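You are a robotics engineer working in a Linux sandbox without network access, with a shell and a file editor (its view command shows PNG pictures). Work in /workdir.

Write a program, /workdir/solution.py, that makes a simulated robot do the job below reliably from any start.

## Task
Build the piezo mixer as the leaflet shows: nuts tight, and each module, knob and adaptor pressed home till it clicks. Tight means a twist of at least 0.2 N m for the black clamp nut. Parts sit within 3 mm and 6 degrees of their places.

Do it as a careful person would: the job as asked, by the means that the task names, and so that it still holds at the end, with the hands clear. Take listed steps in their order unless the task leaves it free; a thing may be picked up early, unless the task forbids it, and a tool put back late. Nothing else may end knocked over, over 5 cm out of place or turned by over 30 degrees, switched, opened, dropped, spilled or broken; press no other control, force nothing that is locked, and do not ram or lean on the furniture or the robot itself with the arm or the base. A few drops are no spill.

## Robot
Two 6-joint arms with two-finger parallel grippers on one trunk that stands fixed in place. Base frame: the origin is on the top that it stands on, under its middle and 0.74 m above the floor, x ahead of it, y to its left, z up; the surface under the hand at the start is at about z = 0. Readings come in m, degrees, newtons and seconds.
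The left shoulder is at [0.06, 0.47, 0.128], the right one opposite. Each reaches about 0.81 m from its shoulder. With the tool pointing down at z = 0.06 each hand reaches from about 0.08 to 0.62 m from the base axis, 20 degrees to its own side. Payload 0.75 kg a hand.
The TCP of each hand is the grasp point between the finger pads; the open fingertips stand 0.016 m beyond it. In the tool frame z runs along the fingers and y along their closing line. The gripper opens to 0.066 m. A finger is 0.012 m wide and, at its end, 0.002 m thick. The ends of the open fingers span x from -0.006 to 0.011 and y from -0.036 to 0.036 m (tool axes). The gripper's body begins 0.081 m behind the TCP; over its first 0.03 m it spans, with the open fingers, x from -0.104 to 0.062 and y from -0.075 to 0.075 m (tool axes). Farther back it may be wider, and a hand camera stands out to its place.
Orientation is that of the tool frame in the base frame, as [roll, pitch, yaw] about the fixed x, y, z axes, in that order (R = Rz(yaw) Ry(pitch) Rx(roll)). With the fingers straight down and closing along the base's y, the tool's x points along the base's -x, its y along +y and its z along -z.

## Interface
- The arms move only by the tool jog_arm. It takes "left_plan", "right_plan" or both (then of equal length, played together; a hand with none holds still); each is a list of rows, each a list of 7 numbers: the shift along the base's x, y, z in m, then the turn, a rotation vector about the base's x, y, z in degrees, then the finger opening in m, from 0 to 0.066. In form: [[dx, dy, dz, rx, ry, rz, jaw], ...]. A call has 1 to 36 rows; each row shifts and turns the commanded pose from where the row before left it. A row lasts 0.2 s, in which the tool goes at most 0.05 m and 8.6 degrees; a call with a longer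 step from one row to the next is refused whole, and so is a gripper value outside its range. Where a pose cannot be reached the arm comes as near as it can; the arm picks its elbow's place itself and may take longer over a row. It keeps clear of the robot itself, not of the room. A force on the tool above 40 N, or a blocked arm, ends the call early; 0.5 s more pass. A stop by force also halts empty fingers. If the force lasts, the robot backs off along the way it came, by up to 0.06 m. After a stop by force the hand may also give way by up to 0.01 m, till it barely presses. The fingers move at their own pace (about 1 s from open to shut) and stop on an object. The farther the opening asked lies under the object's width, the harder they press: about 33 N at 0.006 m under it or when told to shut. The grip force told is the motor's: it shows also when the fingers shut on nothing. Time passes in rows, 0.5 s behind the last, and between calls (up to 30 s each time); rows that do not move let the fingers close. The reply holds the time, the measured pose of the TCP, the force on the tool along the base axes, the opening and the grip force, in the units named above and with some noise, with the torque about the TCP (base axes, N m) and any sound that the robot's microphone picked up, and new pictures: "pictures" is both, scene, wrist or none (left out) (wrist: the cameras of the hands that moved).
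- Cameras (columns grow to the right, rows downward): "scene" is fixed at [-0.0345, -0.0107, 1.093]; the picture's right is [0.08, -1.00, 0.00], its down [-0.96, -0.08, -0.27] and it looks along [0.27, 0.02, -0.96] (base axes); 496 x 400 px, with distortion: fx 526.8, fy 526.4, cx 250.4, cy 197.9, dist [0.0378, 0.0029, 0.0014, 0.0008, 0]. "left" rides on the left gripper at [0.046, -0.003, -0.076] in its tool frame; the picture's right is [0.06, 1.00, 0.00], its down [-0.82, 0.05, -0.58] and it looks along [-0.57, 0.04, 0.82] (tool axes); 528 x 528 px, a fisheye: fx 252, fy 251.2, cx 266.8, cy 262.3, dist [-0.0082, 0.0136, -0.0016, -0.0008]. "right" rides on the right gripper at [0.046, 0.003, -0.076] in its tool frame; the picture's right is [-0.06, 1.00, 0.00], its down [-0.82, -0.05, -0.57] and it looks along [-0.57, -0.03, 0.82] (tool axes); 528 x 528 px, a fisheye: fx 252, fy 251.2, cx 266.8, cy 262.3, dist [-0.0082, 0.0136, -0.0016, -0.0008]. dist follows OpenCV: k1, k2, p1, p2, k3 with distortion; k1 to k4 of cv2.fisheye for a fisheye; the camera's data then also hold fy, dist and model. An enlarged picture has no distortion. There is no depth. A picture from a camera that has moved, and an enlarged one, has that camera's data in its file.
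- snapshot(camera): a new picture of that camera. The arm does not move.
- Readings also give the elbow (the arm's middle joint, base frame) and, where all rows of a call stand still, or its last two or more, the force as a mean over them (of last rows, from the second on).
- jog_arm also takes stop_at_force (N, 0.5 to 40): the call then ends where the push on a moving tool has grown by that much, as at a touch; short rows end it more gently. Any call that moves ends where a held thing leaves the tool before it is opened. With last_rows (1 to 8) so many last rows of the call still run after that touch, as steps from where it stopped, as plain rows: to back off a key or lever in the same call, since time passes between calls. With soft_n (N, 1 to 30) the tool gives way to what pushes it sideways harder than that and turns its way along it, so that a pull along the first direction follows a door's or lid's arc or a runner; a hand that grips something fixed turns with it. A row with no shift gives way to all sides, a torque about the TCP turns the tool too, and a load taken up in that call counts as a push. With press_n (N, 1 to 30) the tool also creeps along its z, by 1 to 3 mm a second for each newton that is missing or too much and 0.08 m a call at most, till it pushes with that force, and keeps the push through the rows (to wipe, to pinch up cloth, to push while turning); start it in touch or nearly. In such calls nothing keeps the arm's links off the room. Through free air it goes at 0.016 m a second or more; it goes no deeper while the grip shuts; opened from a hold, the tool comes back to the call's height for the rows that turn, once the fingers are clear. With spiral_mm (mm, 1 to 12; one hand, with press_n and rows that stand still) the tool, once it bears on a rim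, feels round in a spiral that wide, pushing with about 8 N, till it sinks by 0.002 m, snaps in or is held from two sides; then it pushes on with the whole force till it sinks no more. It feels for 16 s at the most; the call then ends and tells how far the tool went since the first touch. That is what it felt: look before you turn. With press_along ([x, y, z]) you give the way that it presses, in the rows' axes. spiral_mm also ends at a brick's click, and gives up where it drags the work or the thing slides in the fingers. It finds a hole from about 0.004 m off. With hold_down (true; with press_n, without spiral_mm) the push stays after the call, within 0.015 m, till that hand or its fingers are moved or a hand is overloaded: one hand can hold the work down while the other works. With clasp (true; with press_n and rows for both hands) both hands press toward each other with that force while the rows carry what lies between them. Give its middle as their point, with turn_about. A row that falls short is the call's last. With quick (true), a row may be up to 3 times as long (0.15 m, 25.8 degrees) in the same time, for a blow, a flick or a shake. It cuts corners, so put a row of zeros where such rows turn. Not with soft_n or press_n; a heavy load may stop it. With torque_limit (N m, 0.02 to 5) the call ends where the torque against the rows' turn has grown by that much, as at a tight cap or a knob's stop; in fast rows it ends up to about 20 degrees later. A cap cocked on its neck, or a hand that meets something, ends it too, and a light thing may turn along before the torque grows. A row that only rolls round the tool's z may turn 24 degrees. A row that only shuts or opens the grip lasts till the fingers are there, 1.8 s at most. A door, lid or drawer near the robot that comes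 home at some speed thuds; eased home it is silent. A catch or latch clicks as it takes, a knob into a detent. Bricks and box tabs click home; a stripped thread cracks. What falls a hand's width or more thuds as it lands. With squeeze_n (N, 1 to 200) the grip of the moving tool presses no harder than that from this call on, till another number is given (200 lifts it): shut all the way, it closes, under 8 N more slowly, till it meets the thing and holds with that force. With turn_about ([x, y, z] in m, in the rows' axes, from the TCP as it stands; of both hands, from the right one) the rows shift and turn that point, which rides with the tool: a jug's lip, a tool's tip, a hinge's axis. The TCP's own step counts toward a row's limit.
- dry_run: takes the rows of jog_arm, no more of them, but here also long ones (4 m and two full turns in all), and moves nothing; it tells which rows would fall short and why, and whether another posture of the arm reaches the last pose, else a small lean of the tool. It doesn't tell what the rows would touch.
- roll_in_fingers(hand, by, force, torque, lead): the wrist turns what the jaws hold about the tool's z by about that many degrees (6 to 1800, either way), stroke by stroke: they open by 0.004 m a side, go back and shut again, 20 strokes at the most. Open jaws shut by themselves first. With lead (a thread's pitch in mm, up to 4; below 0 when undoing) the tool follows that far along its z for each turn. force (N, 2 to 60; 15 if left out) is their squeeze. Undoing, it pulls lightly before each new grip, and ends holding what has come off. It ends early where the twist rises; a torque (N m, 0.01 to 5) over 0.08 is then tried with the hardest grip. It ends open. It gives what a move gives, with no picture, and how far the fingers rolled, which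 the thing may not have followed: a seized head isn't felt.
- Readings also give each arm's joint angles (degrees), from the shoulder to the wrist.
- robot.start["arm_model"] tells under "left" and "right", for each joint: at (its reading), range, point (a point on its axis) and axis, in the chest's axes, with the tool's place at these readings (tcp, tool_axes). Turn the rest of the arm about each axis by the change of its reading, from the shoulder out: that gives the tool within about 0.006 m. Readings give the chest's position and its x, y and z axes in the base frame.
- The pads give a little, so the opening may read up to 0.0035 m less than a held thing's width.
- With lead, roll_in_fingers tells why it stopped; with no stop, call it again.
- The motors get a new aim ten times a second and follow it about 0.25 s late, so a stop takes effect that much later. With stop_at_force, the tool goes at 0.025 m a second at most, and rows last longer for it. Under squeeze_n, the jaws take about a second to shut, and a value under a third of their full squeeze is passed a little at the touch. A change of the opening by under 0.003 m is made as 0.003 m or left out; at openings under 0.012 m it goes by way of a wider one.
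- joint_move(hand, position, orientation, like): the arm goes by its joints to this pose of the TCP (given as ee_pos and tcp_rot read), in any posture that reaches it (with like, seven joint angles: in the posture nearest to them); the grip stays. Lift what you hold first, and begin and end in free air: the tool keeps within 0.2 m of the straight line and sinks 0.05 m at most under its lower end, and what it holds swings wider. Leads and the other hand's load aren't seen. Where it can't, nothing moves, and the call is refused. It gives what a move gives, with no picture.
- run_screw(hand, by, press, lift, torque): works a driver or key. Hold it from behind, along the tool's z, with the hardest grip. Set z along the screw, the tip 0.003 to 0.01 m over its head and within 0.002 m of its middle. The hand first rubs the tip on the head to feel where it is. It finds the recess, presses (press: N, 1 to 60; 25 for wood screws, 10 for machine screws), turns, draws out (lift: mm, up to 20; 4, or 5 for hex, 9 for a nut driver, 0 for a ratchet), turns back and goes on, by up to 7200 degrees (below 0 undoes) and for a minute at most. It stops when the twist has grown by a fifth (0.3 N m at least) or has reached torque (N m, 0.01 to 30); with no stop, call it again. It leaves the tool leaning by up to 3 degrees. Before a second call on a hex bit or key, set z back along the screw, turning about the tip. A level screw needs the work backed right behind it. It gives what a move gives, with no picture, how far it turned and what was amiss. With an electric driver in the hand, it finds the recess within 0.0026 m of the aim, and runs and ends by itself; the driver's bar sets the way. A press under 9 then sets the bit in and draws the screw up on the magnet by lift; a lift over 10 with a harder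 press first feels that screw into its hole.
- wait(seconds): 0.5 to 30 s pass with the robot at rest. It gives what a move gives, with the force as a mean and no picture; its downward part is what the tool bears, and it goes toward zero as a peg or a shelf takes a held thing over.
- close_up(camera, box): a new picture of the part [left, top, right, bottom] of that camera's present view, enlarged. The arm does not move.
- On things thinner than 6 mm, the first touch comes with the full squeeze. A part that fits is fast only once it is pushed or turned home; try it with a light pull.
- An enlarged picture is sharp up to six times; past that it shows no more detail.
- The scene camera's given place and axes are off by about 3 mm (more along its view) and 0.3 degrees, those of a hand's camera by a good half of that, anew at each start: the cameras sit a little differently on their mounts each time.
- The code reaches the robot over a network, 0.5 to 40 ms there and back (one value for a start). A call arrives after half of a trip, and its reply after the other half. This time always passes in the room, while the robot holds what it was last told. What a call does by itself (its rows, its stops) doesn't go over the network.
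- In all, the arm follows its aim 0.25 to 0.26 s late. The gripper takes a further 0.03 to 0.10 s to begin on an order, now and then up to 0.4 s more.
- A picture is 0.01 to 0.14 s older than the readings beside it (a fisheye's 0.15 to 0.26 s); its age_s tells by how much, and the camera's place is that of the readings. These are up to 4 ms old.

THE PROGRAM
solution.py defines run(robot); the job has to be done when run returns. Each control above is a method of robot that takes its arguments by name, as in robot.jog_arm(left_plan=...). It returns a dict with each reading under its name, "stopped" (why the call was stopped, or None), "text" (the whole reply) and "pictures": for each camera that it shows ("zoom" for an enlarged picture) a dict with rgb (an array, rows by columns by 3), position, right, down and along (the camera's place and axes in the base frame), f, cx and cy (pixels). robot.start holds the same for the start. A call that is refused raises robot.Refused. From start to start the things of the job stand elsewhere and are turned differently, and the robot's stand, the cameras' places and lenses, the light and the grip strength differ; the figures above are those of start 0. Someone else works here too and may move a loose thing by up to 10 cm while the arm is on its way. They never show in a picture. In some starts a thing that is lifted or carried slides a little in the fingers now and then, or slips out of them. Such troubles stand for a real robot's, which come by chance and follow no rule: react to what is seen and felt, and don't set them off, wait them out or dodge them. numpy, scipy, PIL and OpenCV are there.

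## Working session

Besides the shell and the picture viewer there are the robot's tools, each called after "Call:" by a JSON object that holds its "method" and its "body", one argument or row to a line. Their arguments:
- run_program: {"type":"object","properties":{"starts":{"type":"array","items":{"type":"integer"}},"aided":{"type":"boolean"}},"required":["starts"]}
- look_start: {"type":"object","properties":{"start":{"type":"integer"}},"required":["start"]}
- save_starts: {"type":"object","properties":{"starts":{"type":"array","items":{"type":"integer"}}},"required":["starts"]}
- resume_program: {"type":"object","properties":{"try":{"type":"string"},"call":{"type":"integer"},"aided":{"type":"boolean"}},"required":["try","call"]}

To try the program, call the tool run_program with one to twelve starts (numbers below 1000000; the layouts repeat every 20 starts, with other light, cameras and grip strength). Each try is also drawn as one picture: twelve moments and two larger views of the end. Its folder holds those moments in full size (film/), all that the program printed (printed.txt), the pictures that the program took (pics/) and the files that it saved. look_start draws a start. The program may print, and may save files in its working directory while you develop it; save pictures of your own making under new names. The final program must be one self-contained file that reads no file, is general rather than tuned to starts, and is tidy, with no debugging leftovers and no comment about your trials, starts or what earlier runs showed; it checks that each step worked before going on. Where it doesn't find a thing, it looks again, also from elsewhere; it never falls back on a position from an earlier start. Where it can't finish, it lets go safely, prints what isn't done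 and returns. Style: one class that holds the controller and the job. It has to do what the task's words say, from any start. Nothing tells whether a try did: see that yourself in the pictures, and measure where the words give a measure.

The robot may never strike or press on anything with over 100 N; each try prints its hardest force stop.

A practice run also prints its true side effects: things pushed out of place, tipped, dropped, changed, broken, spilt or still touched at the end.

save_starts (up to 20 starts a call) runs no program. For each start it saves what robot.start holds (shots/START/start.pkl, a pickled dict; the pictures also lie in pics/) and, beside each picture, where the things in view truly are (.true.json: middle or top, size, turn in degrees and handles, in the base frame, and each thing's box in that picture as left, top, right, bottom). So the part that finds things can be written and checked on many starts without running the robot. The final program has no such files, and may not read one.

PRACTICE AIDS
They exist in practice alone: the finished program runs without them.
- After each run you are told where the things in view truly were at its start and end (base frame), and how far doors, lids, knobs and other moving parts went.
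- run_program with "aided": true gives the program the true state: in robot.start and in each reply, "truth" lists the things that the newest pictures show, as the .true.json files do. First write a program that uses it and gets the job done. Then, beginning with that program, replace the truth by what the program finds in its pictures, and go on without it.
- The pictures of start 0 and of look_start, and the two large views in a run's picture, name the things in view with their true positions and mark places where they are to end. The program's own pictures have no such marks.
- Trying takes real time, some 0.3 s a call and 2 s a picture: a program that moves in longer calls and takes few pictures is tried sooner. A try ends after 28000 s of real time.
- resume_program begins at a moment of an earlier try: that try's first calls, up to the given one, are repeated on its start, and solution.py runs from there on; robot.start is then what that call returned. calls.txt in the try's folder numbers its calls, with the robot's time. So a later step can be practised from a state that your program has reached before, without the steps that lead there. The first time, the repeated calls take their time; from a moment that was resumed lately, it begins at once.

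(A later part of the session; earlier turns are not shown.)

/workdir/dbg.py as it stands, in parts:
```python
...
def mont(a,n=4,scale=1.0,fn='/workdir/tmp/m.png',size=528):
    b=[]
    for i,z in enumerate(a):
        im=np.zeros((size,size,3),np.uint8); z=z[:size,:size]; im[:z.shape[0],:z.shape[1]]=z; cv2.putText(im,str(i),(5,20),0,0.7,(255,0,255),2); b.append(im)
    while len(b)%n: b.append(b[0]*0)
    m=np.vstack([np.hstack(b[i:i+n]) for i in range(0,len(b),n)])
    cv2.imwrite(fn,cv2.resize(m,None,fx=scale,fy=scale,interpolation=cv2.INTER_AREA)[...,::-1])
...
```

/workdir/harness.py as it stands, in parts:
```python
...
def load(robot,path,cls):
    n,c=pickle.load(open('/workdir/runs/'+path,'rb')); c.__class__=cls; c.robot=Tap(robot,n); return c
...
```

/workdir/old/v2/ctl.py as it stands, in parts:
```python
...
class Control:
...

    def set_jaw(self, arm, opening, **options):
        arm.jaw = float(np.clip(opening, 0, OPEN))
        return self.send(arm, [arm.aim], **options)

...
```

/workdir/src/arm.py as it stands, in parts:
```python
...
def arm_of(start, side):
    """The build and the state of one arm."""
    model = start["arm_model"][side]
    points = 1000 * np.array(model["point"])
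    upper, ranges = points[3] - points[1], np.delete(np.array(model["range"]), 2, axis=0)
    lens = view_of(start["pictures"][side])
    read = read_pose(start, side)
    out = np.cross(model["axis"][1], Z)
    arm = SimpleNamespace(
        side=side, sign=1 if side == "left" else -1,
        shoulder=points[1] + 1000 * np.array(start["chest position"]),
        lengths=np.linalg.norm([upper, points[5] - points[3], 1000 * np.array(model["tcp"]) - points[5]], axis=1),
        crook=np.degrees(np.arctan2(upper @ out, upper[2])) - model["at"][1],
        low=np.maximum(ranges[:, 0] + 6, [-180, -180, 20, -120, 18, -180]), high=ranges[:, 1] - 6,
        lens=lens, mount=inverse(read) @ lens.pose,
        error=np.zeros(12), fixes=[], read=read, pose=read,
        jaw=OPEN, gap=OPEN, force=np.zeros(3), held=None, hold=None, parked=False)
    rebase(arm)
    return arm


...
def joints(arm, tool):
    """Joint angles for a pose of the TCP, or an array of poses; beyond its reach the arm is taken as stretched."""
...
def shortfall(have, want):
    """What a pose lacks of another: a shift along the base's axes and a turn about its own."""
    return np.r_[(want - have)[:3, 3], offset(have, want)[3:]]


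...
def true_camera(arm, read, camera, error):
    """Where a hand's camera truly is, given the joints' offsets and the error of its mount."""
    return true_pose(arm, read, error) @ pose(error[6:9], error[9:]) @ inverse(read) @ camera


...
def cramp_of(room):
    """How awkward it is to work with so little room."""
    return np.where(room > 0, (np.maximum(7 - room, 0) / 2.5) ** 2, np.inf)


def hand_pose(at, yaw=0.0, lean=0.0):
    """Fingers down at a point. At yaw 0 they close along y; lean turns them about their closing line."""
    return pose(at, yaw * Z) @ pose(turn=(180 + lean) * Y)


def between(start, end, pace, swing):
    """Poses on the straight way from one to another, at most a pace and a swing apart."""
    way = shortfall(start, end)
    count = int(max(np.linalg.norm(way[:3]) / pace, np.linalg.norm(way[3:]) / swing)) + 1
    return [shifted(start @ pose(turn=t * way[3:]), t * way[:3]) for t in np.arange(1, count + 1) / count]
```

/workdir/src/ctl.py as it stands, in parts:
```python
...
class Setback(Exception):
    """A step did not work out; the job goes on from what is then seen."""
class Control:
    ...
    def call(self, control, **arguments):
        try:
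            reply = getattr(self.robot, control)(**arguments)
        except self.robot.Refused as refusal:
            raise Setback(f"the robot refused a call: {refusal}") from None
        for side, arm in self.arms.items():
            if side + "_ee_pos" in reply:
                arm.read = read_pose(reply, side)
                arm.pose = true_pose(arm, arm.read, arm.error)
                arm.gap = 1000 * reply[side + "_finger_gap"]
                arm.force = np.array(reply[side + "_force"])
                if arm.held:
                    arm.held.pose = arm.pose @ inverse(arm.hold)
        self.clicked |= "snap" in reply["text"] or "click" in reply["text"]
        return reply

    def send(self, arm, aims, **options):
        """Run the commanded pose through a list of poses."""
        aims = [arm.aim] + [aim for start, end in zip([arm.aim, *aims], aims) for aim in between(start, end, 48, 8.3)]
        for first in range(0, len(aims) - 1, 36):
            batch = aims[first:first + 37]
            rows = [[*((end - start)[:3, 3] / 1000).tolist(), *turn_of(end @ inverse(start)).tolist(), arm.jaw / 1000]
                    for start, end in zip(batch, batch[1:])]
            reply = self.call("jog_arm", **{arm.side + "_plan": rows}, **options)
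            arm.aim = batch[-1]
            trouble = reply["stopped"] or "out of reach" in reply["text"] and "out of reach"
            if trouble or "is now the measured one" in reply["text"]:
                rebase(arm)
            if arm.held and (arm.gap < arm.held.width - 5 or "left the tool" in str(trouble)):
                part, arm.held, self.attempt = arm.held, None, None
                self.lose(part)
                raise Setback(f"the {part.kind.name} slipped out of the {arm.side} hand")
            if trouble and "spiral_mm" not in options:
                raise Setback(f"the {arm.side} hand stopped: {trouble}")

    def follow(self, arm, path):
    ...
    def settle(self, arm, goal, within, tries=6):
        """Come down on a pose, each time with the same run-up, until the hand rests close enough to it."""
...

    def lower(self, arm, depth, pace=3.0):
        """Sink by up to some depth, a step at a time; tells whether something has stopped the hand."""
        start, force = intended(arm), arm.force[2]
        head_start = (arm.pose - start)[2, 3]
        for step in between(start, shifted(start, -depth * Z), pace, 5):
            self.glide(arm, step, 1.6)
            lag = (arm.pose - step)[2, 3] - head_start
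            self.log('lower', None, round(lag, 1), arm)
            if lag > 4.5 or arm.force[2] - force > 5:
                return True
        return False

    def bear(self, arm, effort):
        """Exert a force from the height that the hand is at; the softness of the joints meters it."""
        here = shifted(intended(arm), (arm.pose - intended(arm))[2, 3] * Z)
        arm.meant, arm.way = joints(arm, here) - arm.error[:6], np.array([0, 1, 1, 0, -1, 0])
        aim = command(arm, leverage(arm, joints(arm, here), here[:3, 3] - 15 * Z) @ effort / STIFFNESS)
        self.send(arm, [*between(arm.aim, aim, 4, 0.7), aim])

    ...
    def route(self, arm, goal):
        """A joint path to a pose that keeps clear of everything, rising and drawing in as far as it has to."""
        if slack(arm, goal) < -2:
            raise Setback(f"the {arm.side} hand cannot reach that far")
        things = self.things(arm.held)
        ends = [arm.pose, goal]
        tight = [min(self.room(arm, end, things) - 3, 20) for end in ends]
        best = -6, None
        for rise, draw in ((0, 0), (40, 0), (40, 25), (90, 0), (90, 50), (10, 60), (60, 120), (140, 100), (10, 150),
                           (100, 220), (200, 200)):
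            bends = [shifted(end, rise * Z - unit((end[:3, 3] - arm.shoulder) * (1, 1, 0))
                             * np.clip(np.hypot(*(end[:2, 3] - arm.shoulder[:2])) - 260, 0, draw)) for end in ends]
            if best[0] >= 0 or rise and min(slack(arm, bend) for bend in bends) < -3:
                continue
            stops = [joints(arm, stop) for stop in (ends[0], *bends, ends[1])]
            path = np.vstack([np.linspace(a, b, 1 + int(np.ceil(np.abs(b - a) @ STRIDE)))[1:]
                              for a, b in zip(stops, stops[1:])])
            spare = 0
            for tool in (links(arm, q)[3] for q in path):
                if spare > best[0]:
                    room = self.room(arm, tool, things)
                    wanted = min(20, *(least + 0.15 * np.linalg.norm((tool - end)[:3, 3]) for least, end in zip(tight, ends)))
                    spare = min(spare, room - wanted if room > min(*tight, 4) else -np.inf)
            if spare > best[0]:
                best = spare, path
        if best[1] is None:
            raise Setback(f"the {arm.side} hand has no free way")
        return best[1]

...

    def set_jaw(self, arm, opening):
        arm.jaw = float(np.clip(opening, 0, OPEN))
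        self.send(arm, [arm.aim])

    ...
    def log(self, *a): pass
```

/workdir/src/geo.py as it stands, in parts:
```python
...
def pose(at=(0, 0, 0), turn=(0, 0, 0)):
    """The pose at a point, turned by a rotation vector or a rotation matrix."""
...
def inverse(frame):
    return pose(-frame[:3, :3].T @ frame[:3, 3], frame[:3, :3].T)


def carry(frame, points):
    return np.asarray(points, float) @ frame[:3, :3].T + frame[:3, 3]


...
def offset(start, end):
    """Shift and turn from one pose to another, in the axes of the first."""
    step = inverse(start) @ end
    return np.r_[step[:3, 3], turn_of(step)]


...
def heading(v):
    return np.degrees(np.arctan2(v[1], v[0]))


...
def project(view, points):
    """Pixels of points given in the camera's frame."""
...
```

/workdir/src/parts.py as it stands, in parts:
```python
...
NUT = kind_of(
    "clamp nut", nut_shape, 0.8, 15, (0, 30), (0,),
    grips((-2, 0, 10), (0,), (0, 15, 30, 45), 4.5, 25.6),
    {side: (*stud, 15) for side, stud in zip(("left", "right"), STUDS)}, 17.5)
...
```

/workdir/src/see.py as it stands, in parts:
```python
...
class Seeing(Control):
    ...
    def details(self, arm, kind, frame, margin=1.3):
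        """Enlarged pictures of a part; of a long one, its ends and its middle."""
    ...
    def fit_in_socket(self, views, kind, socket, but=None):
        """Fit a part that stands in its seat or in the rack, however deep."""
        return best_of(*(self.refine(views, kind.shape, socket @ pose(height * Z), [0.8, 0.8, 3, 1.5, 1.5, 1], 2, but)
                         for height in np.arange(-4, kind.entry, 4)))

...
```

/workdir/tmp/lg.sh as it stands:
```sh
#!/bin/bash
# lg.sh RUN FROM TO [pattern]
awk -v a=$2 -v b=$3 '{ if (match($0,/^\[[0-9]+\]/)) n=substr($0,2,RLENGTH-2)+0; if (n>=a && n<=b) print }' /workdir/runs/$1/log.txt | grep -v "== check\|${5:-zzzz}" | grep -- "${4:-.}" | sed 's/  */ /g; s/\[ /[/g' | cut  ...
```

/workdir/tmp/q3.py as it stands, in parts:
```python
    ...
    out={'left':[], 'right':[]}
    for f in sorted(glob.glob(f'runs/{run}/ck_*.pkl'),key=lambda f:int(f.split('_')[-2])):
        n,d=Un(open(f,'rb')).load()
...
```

```bash
cd /workdir && cat > tmp/q4.py <<'EOF'
from tmp.ck import *
for run in sys.argv[1:]:
    f=sorted(glob.glob(f'runs/{run}/ck_*.pkl'),key=lambda f:int(f.split('_')[-2]))[0]
    c=ck(run,int(f.split('_')[-2])); arms=list(c.arms.values())
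    sigma = np.r_[np.tile([1, 1, 1, 3, 2, 3, 1.7, 1.7, 1.7, 0.2, 0.2, 0.2], 2), 50, 50, 0.3, 0.05, 0.05, 10]
    guess=c.console
    def res(x):
        console = guess @ pose(x[24:27], x[27:])
        return np.concatenate([x/sigma]+[offset(true_camera(arm, read, read, x[12 * i:12 * i + 12]), console @ tool)/ np.repeat([0.4, 0.13], 3) for i, arm in enumerate(arms) for read, tool in arm.fixes])
    r=least_squares(res,np.r_[arms[0].error, arms[1].error, np.zeros(6)],x_scale=sigma)
    print(run,'sd',np.round(np.sqrt(np.diag(np.linalg.inv(r.jac.T@r.jac))),2)[12:24])
    R=r.fun[30:].reshape(-1,6)*np.repeat([0.4, 0.13], 3)
    Q=[joints(a,read) for a in arms for read,_ in a.fixes]
    for q,x in list(zip(Q,R))[-6:]: print(np.round(q),np.round(x,2))
EOF
python tmp/q4.py 035_start13 035_start4; python - <<'EOF'
import pickle,numpy as np
s=pickle.load(open('/workdir/shots/4/start.pkl','rb'))
for side in ('left','right'):
    m=s['arm_model'][side]; p=np.array(m['point'][6]); a=np.array(m['axis'][6]); t=np.array(m['tcp']); T=np.array(m['tool_axes'])
    print(side,1000*(T@(t-p)),T@a, 1000*(T.T@(t-p)))
EOF
```

```text
035_start13 sd [0.08 0.1  0.13 0.07 0.1  0.25 0.21 0.24 0.49 0.06 0.05 0.2 ]
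[ 45.  43.  31.   8. 112.  47.] [-0.61 -0.4   0.25 -0.12  0.07  0.06]
[ 58.  22.  73.   3.  79. -57.] [ 0.26  0.46  0.14  0.05  0.12 -0.17]
[ 46.  44.  45.   8. 106.  22.] [-0.35  0.16  0.39  0.08  0.11 -0.02]
[ 48.   8.  97.   4.  68. 122.] [ 0.15  0.1  -0.3   0.08 -0.09 -0.16]
[  61.  -14.  138.  -16.   23. -165.] [ 0.12 -0.14  0.56  0.1   0.01  0.37]
[ 64.  21.  77. -16.  67.  33.] [ 0.38 -0.19 -1.05 -0.14 -0.2  -0.09]
035_start4 sd [0.07 0.11 0.14 0.07 0.1  0.25 0.21 0.23 0.49 0.06 0.05 0.2 ]
[ 47.  38.  37.   8. 111.  50.] [ 0.38 -0.37  0.06 -0.04 -0.07 -0.19]
[ 54.  21.  73.  11.  81. -54.] [-0.77  0.27  0.75  0.11  0.15 -0.  ]
[ 42.  42.  46.  16. 106.  25.] [-0.57 -0.42 -0.62  0.12 -0.03 -0.11]
[ 45.   8.  97.  11.  70. 125.] [ 0.38  0.23 -0.39 -0.07 -0.08  0.01]
[  57.  -14.  137.   -6.   24. -163.] [-0.13  0.52  0.14 -0.14  0.01  0.27]
[61. 20. 78. -7. 68. 36.] [ 0.71 -0.11  0.15 -0.02 -0.14  0.02]
left [ 2.645000e-02 -5.285000e-02  9.500933e+01] [-7.06620000e-04 -8.55200000e-05 -1.00000453e+00] [ 1.764950e+00 -6.235000e-02  9.499283e+01]
right [ 3.400000e-03 -3.920000e-02  9.500732e+01] [8.149800e-04 1.380000e-05 9.999793e-01] [ 1.599500e+00 -3.928000e-02  9.499388e+01]
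```

```bash
cd /workdir && cat > tmp/q5.py <<'EOF'
from tmp.ck import *
from dbg import mont
ims=[]
for run,n,tag in [('035_start13',x,'near') for x in (sys.argv[1:3])]+[('035_start13',x,'held') for x in sys.argv[3:]]:
    d=vw(run,int(n),tag); v=d.view; fs,tool=v.others[0]; gap=fs.boxes[1,1,0]*2
    im=cv2.resize(v.rgb,None,fx=1.5,fy=1.5,interpolation=cv2.INTER_CUBIC); L=inverse(v.pose)@tool
    for s in (-1,1):
        P=np.array([(x,s*gap/2,16) for x in np.linspace(-2.5,8,8)]+[(8+0.3*b,s*gap/2,16-b) for b in range(0,20,2)])
        for p in project(v,carry(L,P)): cv2.circle(im,tuple(int((x+.5)*1.5) for x in p),2,(255,0,255),-1)
    ims.append(im); print(gap)
mont(ims,n=2,scale=0.8)
EOF
ls runs/035_start13/view_*near* runs/035_start13/view_*held* | xargs -n1 basename | tr '\n' ' ' | sed 's/view_//g; s/.pkl//g'; tmp/lg.sh 035_start13 0 1060 "move" | awk '{print $1,$3,$4,$5}' | tr '\n' ';' | cut -c1-1500
```

```text
0170_near 0176_held 0179_held 0183_held 0207_near 0214_held 0216_held 0231_near 0238_held 0241_held 0244_held 0268_near 0273_held 0276_held 0294_near 0300_held 0303_held 0307_held 0330_near 0337_held 0341_held 0354_near 0360_held 0363_held 0367_held 0389_near 0394_held 0397_held 0410_near 0416_held 0420_held 0422_held 0439_near 0446_held 0449_held 0453_held 0480_near 0488_held 0492_held 0498_held 0520_near 0525_held 0527_held 0531_held 0575_near 0582_held 0585_held 0600_near 0608_held 0610_held 0614_held 0681_near 0727_near 0732_held 0735_held 0738_held 0759_near 0767_held 0770_held 0774_held 0793_near 0799_held 0802_held 0805_held 0823_near 0828_held 0831_held 0835_held 0860_near 0867_held 0870_held 0884_near 0889_held 0892_held 0896_held 0919_near 0926_held 0928_held 0931_held 0955_near 0962_held 0964_held 0968_held 0993_near 0998_held 1000_held 1004_held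 1022_near 1027_held 1029_held 1033_held [164] blue module right;[176] blue module right;[201] white module left;[214] white module left;[225] white module right;[238] white module right;[261] green module left;[273] green module left;[287] green module right;[300] green module right;[324] red module left;[337] red module left;[351] red module left;[360] red module left;[383] yellow module right;[394] yellow module right;[406] yellow module right;[416] yellow module right;[420] yellow module right;[433] yellow module left;[446] yellow module left;[472] locking bar right;[488] locking bar right;[516] clamp nut right;[525] clamp nut right;[571] clamp nut right;[582] clamp nut right;[594] clamp nut left;[608] clamp nut left;[678] clamp nut left;[722] white knob right;[732] white knob right;[754] yellow knob left;[767] yellow knob left;[789] red knob left;[799] red knob left;[820] blue knob left;[828] blue knob left;[854] green knob right;[867] green knob right;[880] green knob right;[889] green knob right;[915] adaptor right w13.8;[926] adaptor right w13.8;[952] adaptor right w13.8;[962] adaptor right w13.8;[990] adaptor right w13.8;[998] adaptor right w13.8;[1019] adaptor right w13.8;[1027] adaptor right w13.8;
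```

```bash
cd /workdir && python tmp/q5.py 955 759 962 767 525 608
```

```text
27.599999999999998
28.8
12.5
18.0
24.2
24.2
```

View /workdir/tmp/m.png

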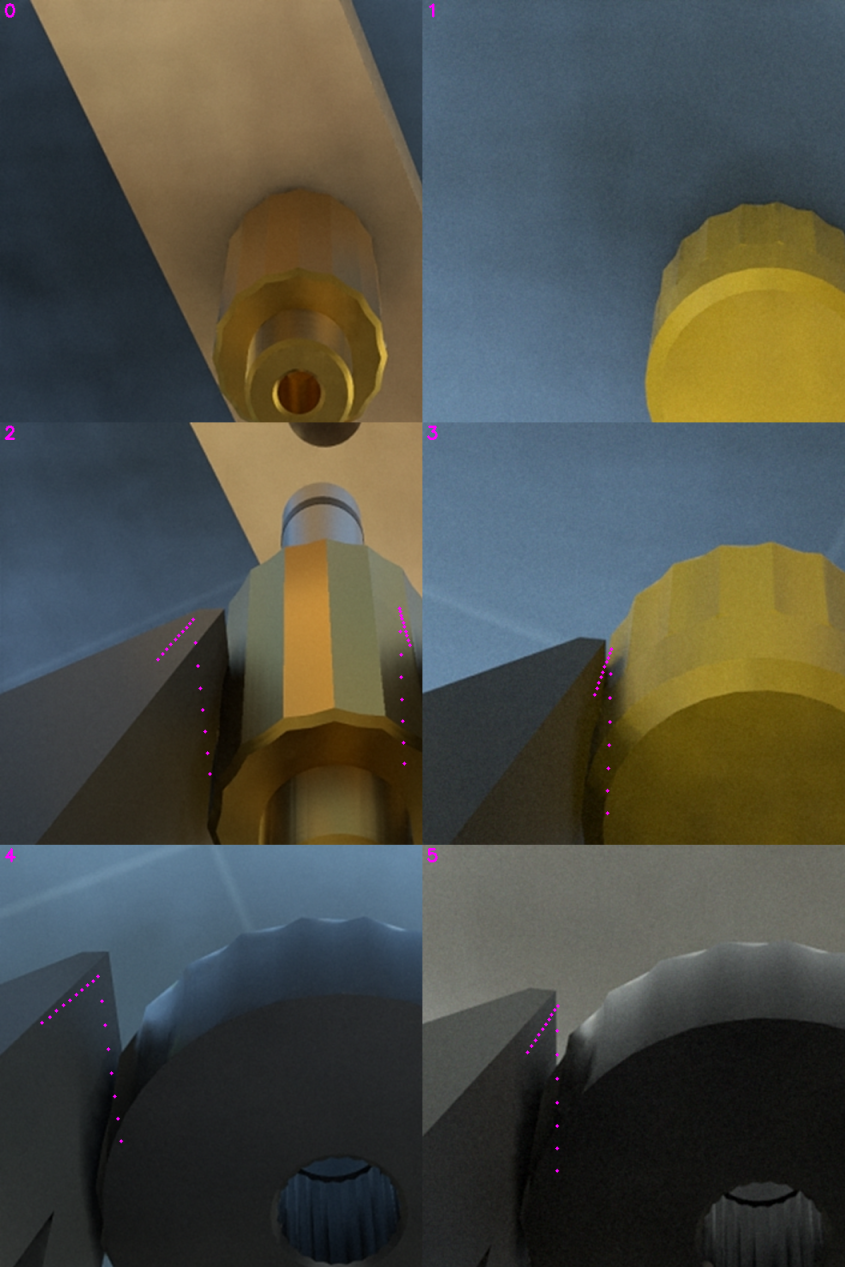

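```bash
cd /workdir && cat > tmp/e_b.py <<'EOF'
from tmp.ed import *
sub('ctl.py','''    def send(self, arm, aims, **options):
        """Run the commanded pose through a list of poses."""
        aims = [arm.aim] + [aim for start, end in zip([arm.aim, *aims], aims) for aim in between(start, end, 48, 8.3)]
''','''    def send(self, arm, aims, swing=8.3, **options):
        """Run the commanded pose through a list of poses; tells whether a stop that was asked for has ended it."""
        aims = [arm.aim] + [aim for start, end in zip([arm.aim, *aims], aims) for aim in between(start, end, 48, swing)]
''')
sub('ctl.py','''            if trouble and "spiral_mm" not in options:
                raise Setback(f"the {arm.side} hand stopped: {trouble}")
''','''            if trouble and ("spiral_mm" in options or "torque_limit" in options and "torque" in trouble):
                return True
            if trouble:
                raise Setback(f"the {arm.side} hand stopped: {trouble}")
        return False
''')
sub('ctl.py','''                arm.force = np.array(reply[side + "_force"])
''','''                arm.force = np.array(reply[side + "_force"])
                arm.twist = reply[side + "_torque"][2]
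''')
sub('arm.py','force=np.zeros(3), held','force=np.zeros(3), twist=0.0, held')
sub('ctl.py','''    def lower(self''','''    def roll(self, arm, by, pace=20.0, **options):
        """Turn the last joint alone; tells whether the twist has stopped it."""
        arm.meant = arm.meant + by * np.eye(6)[5]
        return self.send(arm, [arm.aim @ pose(turn=by * third / 3 * Z) for third in (1, 2, 3)], pace, **options)

    def lower(self''')
sub('ctl.py','''def set_jaw(self, arm, opening):''','''def set_jaw(self, arm, opening, **options):''')
sub('ctl.py','''        self.send(arm, [arm.aim])''','''        self.send(arm, [arm.aim], **options)''')
sub('ctl.py','best = -6, None','best = -18, None')
sub('arm.py','''    return np.where(room > 0, (np.maximum(7 - room, 0) / 2.5) ** 2, np.inf)''','''    return np.where(room > -3, (np.maximum(7 - room, 0) / 2.5) ** 2 + 25 * np.maximum(-room, 0), np.inf)''')
EOF
python tmp/e_b.py && cat > solution.py <<'EOF'
import sys; sys.path.insert(0,'/workdir')
from t_run import *
import t_run
class E(D):
    def tighten(self, arm, seat):
        self.lower(arm, 12); self.bear(arm, np.zeros(3))
        part, arm.held = arm.held, None
        stud = self.console @ seat
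        J=lambda: joints(arm,arm.read)[5]
        def ready():
            self.set_jaw(arm, 38)
            self.roll(arm, -150 - J())
            tool = stud @ hand_pose((0,0,21), heading(-arm.pose[:3, 0] @ stud[:3, :3]))
            miss = shortfall(arm.pose, tool); print(' back',miss)
            if np.hypot(*miss[:2]) > 1 or abs(miss[2]) > 2: self.settle(arm, tool, 0.6, 3)
            views=self.details(arm,NUT,stud@pose(4*Z),1.4); fit=self.fit_in_socket(views,NUT,stud,part)
            self.log('nut',views[-1],fit,part,offset(stud,fit.pose),shortfall(arm.pose,tool))
            return tool
        for k in range(10):
            tool=ready()
            self.set_jaw(arm, 0, squeeze_n=15); print(' shut',shortfall(arm.pose, tool)[:3],arm.gap,arm.force,arm.twist,self.robot.last[arm.side+'_grip_force'])
            st=self.roll(arm, 300, 12, torque_limit=0.15)
            print(' rolled',st,round(J(),1),shortfall(arm.pose, tool)[:3],arm.gap,arm.force,arm.twist)
            if st: break
        ready(); self.set_jaw(arm, 0, squeeze_n=200); print(' shut',arm.gap,arm.force,arm.twist,self.robot.last[arm.side+'_grip_force'])
        if arm.side=='right':
            for k in range(22):
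                self.roll(arm, 1 if k<12 else 4, 1)
                print('  step',round(joints(arm,arm.aim)[5],2),round(J(),2),arm.twist,arm.force,round(arm.gap,1))
        else:
            for k in range(4):
                st=self.roll(arm, 36, 1, torque_limit=0.35); print('  slow',st,round(joints(arm,arm.aim)[5],2),round(J(),2),arm.twist,arm.force,round(arm.gap,1))
        ready()
        arm.held=part; part.pose=stud; arm.hold=inverse(stud)@arm.pose
        return True
E.stop_after='clamp nut'
def run(robot): t_run.run(robot,E)
EOF
python -c "import solution"; ls runs/035_start13/ck_5* | xargs -n1 basename
```

```text
ck_512_1317.3.pkl
ck_524_1342.1.pkl
ck_569_1765.5.pkl
ck_581_1790.7.pkl
ck_594_1813.2.pkl
```

Call:
{"method": "resume_program", "body": {
  "try": "035_start13",
  "call": 524,
  "aided": true
}}

```text
start 13: the program ran to its end; ended at 4819 s after 1449 calls; force stops 0; side effects: none; picture: runs/036_start13/film.png
truly, at the start (base frame, m): locking bar middle [0.448, -0.04, 0.021], turned -90.0 degrees; red module middle [0.374, 0.305, 0.023], turned 65.0 degrees; yellow module middle [0.414, -0.244, 0.025], turned -153.0 degrees; green module middle [0.465, 0.226, 0.025], turned 76.0 degrees; blue module middle [0.489, -0.363, 0.021], turned -29.0 degrees; white module middle [0.37, 0.13, 0.032], turned -86.0 degrees; red gain knob middle [0.181, 0.259, 0.018], turned -62.0 degrees; yellow gain knob middle [0.302, 0.235, 0.018], turned -125.0 degrees; green gain knob middle [0.298, -0.4, 0.009], turned -175.0 degrees; blue gain knob middle [0.295, 0.128, 0.018], turned -97.0 degrees; white master knob middle [0.211, -0.331, 0.018], turned 50.0 degrees; gold jack adaptor middle [0.199, 0.026, 0.041], turned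 -88.0 degrees; gold jack adaptor middle [0.199, -0.018, 0.041], turned -89.0 degrees; gold jack adaptor middle [0.199, -0.062, 0.041], turned -91.0 degrees; gold jack adaptor middle [0.199, -0.106, 0.041], turned -91.0 degrees; black clamp nut middle [0.368, -0.33, 0.016], turned -178.0 degrees
truly, at the end (base frame, m): locking bar middle [0.428, -0.039, 0.057], turned -60.0 degrees; red module middle [0.36, 0.006, 0.043], turned -60.0 degrees; yellow module middle [0.379, -0.025, 0.043], turned -60.0 degrees; green module middle [0.397, -0.056, 0.044], turned -59.0 degrees; blue module middle [0.415, -0.087, 0.045], turned -60.0 degrees; white module middle [0.433, -0.118, 0.046], turned -60.0 degrees; red gain knob middle [0.182, 0.258, 0.018], turned -62.0 degrees; yellow gain knob middle [0.303, 0.234, 0.018], turned -125.0 degrees; green gain knob middle [0.298, -0.4, 0.009], turned -175.0 degrees; blue gain knob middle [0.296, 0.127, 0.018], turned -97.0 degrees; white master knob middle [0.213, -0.332, 0.018], turned 50.0 degrees; gold jack adaptor middle [0.2, 0.025, 0.041], turned -88.0 degrees; gold jack adaptor middle [0.2, -0.019, 0.041], turned -89.0 degrees; gold jack adaptor middle [0.2, -0.063, 0.041], turned -91.0 degrees; gold jack adaptor middle [0.2, -0.107, 0.041], turned -90.0 degrees; black clamp nut middle [0.481, -0.129, 0.073], turned -103.0 degrees
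1342.1
loaded /workdir/runs/035_start13/ck_524_1342.1.pkl
Trying again: the console was not where it had been.
Trying again: the clamp nut is not where it had been.
Trying again: the clamp nut is not quite home.
Trying again: the clamp nut is not quite home.
Trying again: the left hand stopped: stopped in row 17 (left hand): the arm was blocked (hand on something outside); the commanded pose is now the mea
Trying again: the clamp nut is not where it had been.
Trying again: the clamp nut slipped out of the left hand.
Trying again: the clamp nut slipped out of the left hand.
Trying again: the clamp nut slipped out of the left hand.
Trying again: the clamp nut slipped out of the left hand.
Trying again: the clamp nut slipped out of the left hand.
Trying again: the clamp nut slipped out of the left hand.
end calls 1973 cpu 230 left {'clamp nut': ['left'], 'knob': ['red', 'yellow', 'green', 'blue', 'white'], 'adaptor': ['IN 1', 'IN 2', 'IN 3', 'IN 4']}
```

```bash
cd /workdir; sed -n 1,400p runs/036_start13/log.txt | grep -v "== check" | sed 's/  */ /g; s/\[ /[/g' | sed 's/clamp nut \(0[^ ]*\) .* tilt.*\] \(\[[^]]*\]\) \(\[[^]]*\]\)$/\1 \2 \3/' | cut -c1-170 | sed -n 8,125p
```

```text
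[537] deep [-0.2 -0.35 -0.53 -0.15 -0.05 0.1 ] F [0.7 1.8 1.9] gap 24.2
 back [0.83 2.76 -0.49 -0.44 3.33 -0.01]
[545] nut 0.81/76 [0.12 -1.07 6.51 0.57 -0.05 -0. ] [-0.03 -0.35 -0.34 0.08 0.05 0.29]
 shut [-0.65 0.43 0.32] 25.2 [-0.2 -1.4 7.1] -0.01 16.2
 rolled False 151.5 [-1.37 -0.08 4.26] 24.5 [3.9 2.7 -0.2] 0.01
 back [1.34 1.59 4.8 0.07 0.44 0. ]
[553] nut 0.15/0 [-0.08 0.11 17.26 -0.12 -0.01 0. ] [0.06 0.16 -0.74 -0.08 -0.13 0.03]
 shut [0.88 0.92 2.35] 0.0 [0.8 1. 1.6] -0.01 11.7
 rolled False 150.1 [2.17 3.16 4.05] 0.0 [-3. -3. -0.1] 0.02
 back [1.18 1.78 3.22 0.16 0.44 0. ]
[561] nut 0.17/1 [0.03 0.04 -4.4 -0.03 -0.01 0. ] [0.39 -0.44 0.59 0.23 0.15 0.23]
 shut [0.69 -0.38 3.17] 0.0 [0.3 0.6 1.2] 0.01 18.5
 rolled False 150.0 [1.74 1.79 4.85] 0.0 [-2.9 -2. 0.1] 0.02
 back [1.34 2.34 6.55 0.09 0.75 0. ]
[567] nut 0.17/1 [0.05 -0.04 -4.35 0.03 -0. -0. ] [-0.2 0.26 0.1 0.24 0.07 0.14]
 shut [0.62 0.52 3.2 ] 0.0 [-0.7 1.1 1.4] -0.01 18.6
 rolled False 150.4 [2.44 1.98 4.73] 0.0 [-3.4 -3.4 -0.6] 0.01
 back [2.04 1.37 7.08 0.17 0.7 0. ]
[573] nut 0.17/1 [0.1 -0.14 -4.51 0.05 0.03 -0. ] [0.53 0.28 0.05 -0.21 -0.28 0.2 ]
 shut [1.32 0.4 2.37] 0.0 [0.1 0.8 1.3] -0.03 15.6
 rolled False 149.4 [1.72 1.58 4.92] 0.0 [-4.2 -5. -0.7] 0.03
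 back [1.45 2.43 6.05 0.09 0.75 0. ]
[581] nut 0.17/1 [0.1 -0.11 -4.53 0.08 0.03 -0. ] [-0.47 0.07 -0.96 -0.18 -0.22 0.12]
 shut [0.2 0.61 2.77] 0.0 [0.2 0.7 0.9] 0.0 16.1
 rolled False 150.3 [2.35 0.41 3.97] 0.0 [-3. -3.4 0.4] 0.02
 back [1.43 1.6 6.2 0.08 0.45 0. ]
[588] nut 0.19/1 [-0.02 -0.02 -4.08 0.03 -0.07 -0. ] [-0.63 -0.06 -0.55 0.04 0.09 -0.12]
 shut [0.03 0.68 2.76] 0.0 [-2. -0.9 -0.2] 0.03 18.7
 rolled False 150.9 [1.46 2.07 3.74] 0.0 [-2.1 -2. 0.6] -0.03
 back [0.97 2.12 4.66 0.17 0.82 0. ]
[595] nut 0.16/1 [0.06 -0.07 16.54 -0.05 0.14 -0. ] [-0.43 0.37 -0.82 0.03 -0.13 -0.21]
 shut [-0.09 0.92 2.38] 0.0 [1.2 1.9 1.3] 0.0 19.2
 rolled False 150.5 [1.67 1.13 4.11] 0.0 [0.8 1.1 1.2] -0.01
 back [1.17 1.99 6.02 0.27 0.61 0. ]
[601] nut 0.18/1 [-0.02 -0.04 16.98 -0.01 0.01 0. ] [-0.02 0.15 -0.93 0.02 -0.04 -0.06]
 shut [0.44 0.42 1.51] 0.0 [1.6 2.9 2. ] -0.02 18.0
 rolled False 150.3 [1.97 1.92 4. ] 0.0 [-1. -0.6 0.7] 0.02
 back [1.96 2.39 7.82 0.29 0.62 0. ]
[607] nut 0.17/1 [0.26 0.09 -2.73 -0.04 0.1 0. ] [0.38 -0.05 -0.63 0.03 -0.03 -0.13]
 shut [0.75 0.65 1.44] 0.0 [-1.5 -0.7 0.5] 0.0 1.5
 rolled False 150.6 [1.65 1.84 3.59] 0.0 [0.3 0.7 1.4] 0.01
 back [2.05 1.6 7.72 0.29 0.63 0. ]
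[613] nut 0.15/0 [0.15 -0.09 -0.69 0.05 0.08 -0. ] [0.4 0.2 -0.48 0.14 -0.21 -0.26]
 shut 0.0 [-0.2 0.2 1.3] 0.02 25.5
 step -147.64 -148.97 0.02 [0.3 0.8 1.4] 0.0
 step -146.64 -148.17 -0.03 [1.6 0.7 2. ] 0.0
 step -145.64 -147.2 0.02 [-0.1 -0.3 1.5] 0.0
 step -144.64 -146.05 0.02 [-1.6 -1.6 0.3] 0.0
 step -143.64 -145.02 0.03 [-2.3 -1.9 0.5] 0.0
 step -142.64 -143.97 0.02 [-1.4 -0.7 0.5] 0.0
 step -141.64 -142.89 -0.04 [-0.2 -0.1 1.2] 0.0
 step -140.64 -141.79 0.06 [-0.4 -0.4 0.2] 0.0
 step -139.64 -141.04 0.01 [-1.7 -2. -0.4] 0.0
 step -138.64 -139.91 0.03 [-0.7 -0.7 1.2] 0.0
 step -137.64 -139.05 0.03 [-2.7 -2.1 0.1] 0.0
 step -136.64 -138.02 0.0 [-0.2 -0.5 -0.5] 0.0
 step -132.64 -133.97 -0.02 [1.4 2.5 1.8] 0.0
 step -128.64 -130.14 0.01 [1.3 2. 1.4] 0.0
 step -124.64 -126.09 0.03 [-2.7 -1.5 0.1] 0.0
 step -120.64 -122.42 0.0 [0.6 2. 0.3] 0.0
 step -116.64 -117.91 0.01 [2.5 2.4 1.3] 0.0
 step -112.64 -114.25 0.0 [-0.5 -0.1 1.1] 0.0
 step -108.64 -110.31 0.03 [-0.3 1.2 -0.8] 0.0
 step -104.64 -106.36 0.04 [-1.2 -1.5 0.5] 0.0
 step -100.64 -102.17 0.02 [-1.6 -1.2 -0.6] 0.0
 step -96.64 -98.37 0.04 [0.4 -0.6 -0.1] 0.0
 back [1.14 2.76 2.96 0.4 0.6 0. ]
[640] nut 0.16/1 [-0.12 0.03 5.28 -0.02 -0.07 -0. ] [0.41 0.15 0.4 0.28 0.13 0.01]
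[640] home [0. 0. 0. 0. 0. 0.] F [-0.8 -0.1 1.3] gap 37.9 True
[643] console 0.24 [-15.55 -1.84 1.8 -0.1 0.05 -0.39]
Trying again: the console was not where it had been.
[647] move clamp nut right w25.6 tilt 0->0 cost 12 right
[650] near clamp nut 0.16/1 [373.6 -144.2 67.4] tilt 0 yaw -87 d [0.09 -7.28 6.96 -0.28 0.03 0. ]
Trying again: the clamp nut is not where it had been.
[654] socket clamp nut 0.69/45 [342.3 -169.7 63.3] tilt 1 yaw -12 d [0.28 -0.42 3.01 0.16 -0.5 -0. ]
[654] move clamp nut right w25.6 tilt 1->0 cost 12 right
[657] near clamp nut 0.81/71 [341.8 -169.3 63.3] tilt 0 yaw -109 d [-0.27 -0.54 0. -1.04 -0.19 0. ]
[659] at [0.63 -0.52 -1.15 0.02 -0.1 0.08] F [-0.7 1.9 2.8] gap 40.1
[660] shut [0.35 -1.64 -0.91 -0.18 -0.12 0.08] F [-0.1 0. 7.5] gap 24.7
 back [1.69 0.87 -2.01 -0.98 3.55 -0.03]
[668] nut 0.81/74 [0.7 -1.06 3.16 0.89 0.06 -0. ] [-0.39 0.45 0.08 0.05 0.05 0.14]
 shut [-0.71 1.01 0.24] 25.2 [-0.8 -0.7 6.4] -0.05 15.8
 rolled False 151.5 [-1.13 0.22 2.42] 24.5 [1.5 1.7 0.7] 0.07
 back [0.13 4.16 3.25 0.12 0.41 0. ]
[675] nut 0.81/68 [-0.12 -1.8 2.41 0.94 0.02 -0. ] [-0.22 -0.22 0.28 -0. -0.05 0.12]
 shut [-1.31 0.96 1.58] 24.7 [-0.1 0.9 4.7] -0.02 12.2
 rolled False 150.4 [-0.55 0.53 3.81] 24.7 [2.1 0.9 0.2] 0.06
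 back [0.32 4.05 3.54 0.11 0.47 0. ]
[682] nut 0.84/77 [-0.28 -1.66 1.3 0.92 0.01 -0. ] [0.23 0.04 -0.24 0.17 -0.29 0.1 ]
 shut [-0.29 1.26 1. ] 24.7 [0.7 -0.8 4.8] -0.01 13.1
 rolled False 150.4 [-0.55 0.85 3.1 ] 24.7 [-1.2 -1.8 1.1] 0.07
 back [1.01 2.8 3.56 0.12 0.31 0. ]
[688] nut 0.83/75 [-0.07 -1.77 0.97 1.01 0.08 -0. ] [-0.02 -0.16 0.75 -0.01 0.12 0.24]
 shut [-0.62 1.16 2.18] 24.7 [-1.6 -2.2 2.9] 0.01 12.0
[690] jog_arm {'torque_limit': 0.15} stopped in row 13 (right hand): the torque grew by the amount asked; the commanded pose is now the measured one
 rolled True -15.3 [0.38 1.58 3.39] 24.7 [-0.3 -1.9 -0.5] -0.14
 back [-0.03 1.94 0.51 0.34 -0.28 -0. ]
[696] nut 0.85/79 [-0.4 -1.61 0.87 0.88 -0.1 -0. ] [0.22 0.03 -0.43 0.04 0.13 0.06]
 shut 24.7 [-0.5 -0.6 7.2] -0.02 33.0
 step -148.8 -151.5 0.15 [0.5 -0.1 7.3] 24.7
 step -147.8 -150.72 0.18 [-0.9 -0.7 9.4] 24.7
 step -146.8 -149.89 0.21 [-0.5 -0.2 9.3] 24.7
 step -145.8 -148.74 0.2 [-1. -0.7 9.5] 24.7
 step -144.8 -148.08 0.31 [-2.2 -4. 4.4] 24.7
 step -143.8 -146.93 0.2 [0.1 -1.3 8.5] 24.7
 step -142.8 -145.69 0.23 [0.2 -1. 8.4] 24.7
 step -141.8 -144.82 0.26 [0.5 -1.6 3.5] 24.7
 step -140.8 -143.85 0.18 [-0.9 -1.2 9.4] 24.7
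 step -139.8 -143.16 0.28 [-0.9 -1. 4.7] 24.7
 step -138.8 -141.26 0.06 [-0.3 -0.4 4.4] 24.5
 step -137.8 -140.55 0.16 [0.5 -1.8 1.6] 24.5
 step -133.8 -136.9 0.23 [0.9 -0.4 4.8] 24.2
 step -129.8 -133.42 0.29 [-0.5 -2.2 3.5] 24.0
 step -125.8 -129.33 0.39 [0.8 0.8 5.8] 24.0
 step -121.8 -125.49 0.34 [1.8 -1.1 10.3] 24.2
 step -117.8 -122.11 0.42 [2. 1.2 8.6] 24.2
 step -113.8 -117.38 0.37 [2.4 -0.1 4.5] 24.5
 step -109.8 -113.77 0.38 [1.8 -0.8 7.1] 24.5
```

```bash
cd /workdir && sed -n 1,400p runs/036_start13/log.txt | grep -v "== check" | sed 's/  */ /g; s/\[ /[/g' | sed 's/clamp nut \(0[^ ]*\) .* tilt.*\] \(\[[^]]*\]\) \(\[[^]]*\]\)$/\1 \2 \3/' | cut -c1-150 | sed -n 126,215p | grep -v "held\|move\|near\|at \["; grep -c crack runs/036_start13/log.txt; grep heard runs/036_start13/log.txt | cut -c1-100 | head
```

```text
 step -105.8 -108.59 0.21 [1.9 -0.5 6. ] 24.2
 step -101.8 -105.14 0.22 [0.1 -3.9 7.1] 23.8
 step -97.8 -101.42 0.29 [1.4 -4. 8.2] 23.5
 back [0.24 2.4 3.21 -0.15 0.19 -0. ]
[725] nut 0.82/71 [-0.24 -1.53 0.52 1.04 0.07 -0. ] [-0.43 -0.55 -0.15 -0.06 0.03 -0.15]
[725] home [0. 0. 0. 0. 0. 0.] F [-0.5 0.9 1.2] gap 37.7 True
[728] console 0.68 [-0.79 -0.91 0.94 0.03 0.37 -0.32]
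[729] seated 0.82/64 [-0.01 -0.35 -0.19 0.58 -0.09 -0. ] [0. 0. 0. 0.]
[738] shut [0.96 -0.82 -0.16 -0.08 0.1 0.23] F [0.6 0.1 1.4] gap 24.7
[750] down [101.78 -87.06 -0.46] F [-0.2 -0.5 12. ] gap 24.5
[764] shut [-1.23 -1.04 -1.7 0.09 -0.31 0.04] F [0.7 -2.2 8.2] gap 24.7
[769] console 0.67 [-0.52 0.42 0.18 -0.06 -0.43 -0.03]
[772] console 0.62 [-0.12 0.13 -0.46 0.06 -0.03 0.04]
[775] over [-0.27 0.19 -0.07 0.15 -0.09 -0.11] F [0.3 0.9 2.6] gap 24.7
[776] in [-0.14 0.38 -0.96 0.26 -0.19 -0.1 ] F [2. -2.8 1.7] gap 24.7
[777] deep [-0.42 0.19 0.25 0.26 -0.19 -0.09] F [1.4 -1.7 1.2] gap 24.7
 back [-1.95 -1.3 -4.96 -0.57 1.16 -0.01]
[784] nut 0.79/69 [0.57 0.52 6.2 0.09 0.53 0. ] [-0.15 -0.27 0.2 -0.05 0.47 -0.12]
 shut [-0.06 -0.37 0.59] 25.2 [-2.3 2.9 4.7] 0.01 12.1
[786] jog_arm {'torque_limit': 0.15} stopped in row 7 (left hand): the torque grew by the amount asked; the commanded pose is now the measured one
 rolled True -95.1 [0.65 -0.05 3.83] 23.8 [3.2 -4.2 7.2] -0.08
 back [2.9 0.64 3.35 -0.37 1.16 -0. ]
[792] nut 0.79/70 [2.45 0.07 5.76 0.31 1.21 0. ] [-0.04 -0.06 -1.35 -0.14 -0.23 0.29]
 shut 24.7 [2.7 -0.9 6.6] -0.01 33.2
 slow False -112.46 -114.14 0.07 [-0.5 1.9 5.8] 24.7
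 slow False -76.46 -77.29 0.03 [3.7 -2. 7.6] 24.7
 slow False -40.46 -41.2 0.03 [0.7 0.4 1.7] 24.7
 slow False -4.46 -4.95 0.04 [5.7 -5.5 12.1] 24.7
 back [1.52 -0.65 3.29 -0.49 0.57 -0. ]
[806] nut 0.77/64 [1.88 -0.05 5.8 0.32 0.85 0. ] [-0.15 -0.06 0.24 -0.16 -0.13 -0.2 ]
[806] home [0. 0. 0. 0. 0. 0.] F [1.7 -1.2 1.5] gap 37.9 True
[809] console 0.70 [1.85 -0.72 0.71 0.03 0.27 -0.45]
[810] seated 0.83/80 [0.06 0.23 5.36 0.07 0.06 0. ] [0. 0. 0. 0.]
Trying again: the clamp nut is not quite home.
[820] shut [-0.03 -0.19 -0.18 -0.29 -0.04 -0.25] F [-1.9 4.1 3.8] gap 24.7
 back [-0.32 -0.04 -4.21 -3.56 1.97 -0.06]
[828] nut 0.79/68 [0.15 0.54 4.31 0.08 0.27 0. ] [0.39 0.69 0.93 -0.19 0.15 0.12]
 shut [-0.11 0.79 2.73] 24.7 [2.9 -3.7 10.7] -0.07 12.2
[830] jog_arm {'torque_limit': 0.15} stopped in row 7 (left hand): the torque grew by the amount asked; the commanded pose is now the measured one
 rolled True -95.6 [-0.55 -0.39 8.01] 24.2 [-1.5 1.5 2.1] 0.07
 back [-1.2 -0.81 1.94 -0.5 0.04 -0. ]
[836] nut 0.83/81 [-0.07 0.57 5.41 0.03 0.24 0. ] [0.29 1.08 -0.97 -0.11 0.15 0. ]
 shut 24.2 [-1.3 2.1 5.2] -0.02 32.6
 slow False -113.5 -114.35 0.04 [-4.6 5.9 1.1] 24.2
 slow False -77.5 -78.05 0.05 [0.3 0.6 8.2] 24.2
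 slow False -41.5 -41.95 0.04 [-6.4 10.4 1.1] 24.2
 slow False -5.5 -5.57 0.07 [-7.3 9.9 -0.1] 24.2
 back [1.31 0.5 4.13 0.69 0.17 0. ]
[851] nut 0.82/75 [0.67 0.11 4.73 0.17 0.31 0. ] [-0.19 0.59 1.15 0.2 -0.14 -0.09]
[851] home [0. 0. 0. 0. 0. 0.] F [0.9 -1.3 1.8] gap 38.2 True
[854] console 0.62 [1. -0.67 0.99 0.04 0.25 -0.09]
[855] seated 0.83/80 [-0.16 0.49 4.65 -0.08 -0.25 -0. ] [0. 0. 0. 0.]
Trying again: the clamp nut is not quite home.
[865] shut [-2.27 -0.28 -1.14 -0.02 -0.25 0.27] F [-0.4 0.2 7.5] gap 24.2
 back [1.47 -2.21 5.48 -1.24 0.7 -0.01]
[873] nut 0.78/67 [-0.27 0.55 4. -0.18 -0.04 -0. ] [0.52 0.47 -0.36 -0.11 -0.18 -0.02]
 shut [0.51 0.17 0.33] 25.2 [-1.8 3.5 4.3] 0.05 13.4
 rolled False 149.6 [-1.09 -0.05 4.92] 25.2 [5.4 -5.3 7.3] 0.01
 back [29.15 17.87 8.03 2.21 0.08 0. ]
[881] nut 0.28/2 [-0.32 -0.07 11.98 -0.05 -0.27 -0. ] [10.92 8.9 -6.77 0.42 -1.36 -1.07]
 shut [-5.18 0.44 -3.92] 0.0 [-7.3 -6.2 17.7] -0.11 10.8
 rolled False 153.2 [-26.16 -18.71 14.12] 0.0 [5.5 -2.9 4.8] 0.03
[885] jog_arm {} stops so far: 1 | stopped in row 17 (left hand): the arm was blocked (hand on something outside); the commanded pose is now the measu
Trying again: the left hand stopped: stopped in row 17 (left hand): the arm was blocked (hand on something outside); the commanded pose is now the mea
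Trying again: the clamp nut is not where it had been.
[894] socket clamp nut 0.22/1 [389.2 36. 55.8] tilt 1 yaw -13 d [-0.14 0.36 -6. -0.46 -0.1 -0. ]
[896] socket clamp nut 0.23/2 [389.5 35.3 79.7] tilt 0 yaw -13 d [0.2 -0.28 17.92 0.17 0.15 0. ]
[899] hunt 0.00/0 d 
[905] look [442. -63. 9.] clam 0.19/1 knob 0.44/12 [436.1 -59.5 10.6] tilt 90 yaw -68
0
```

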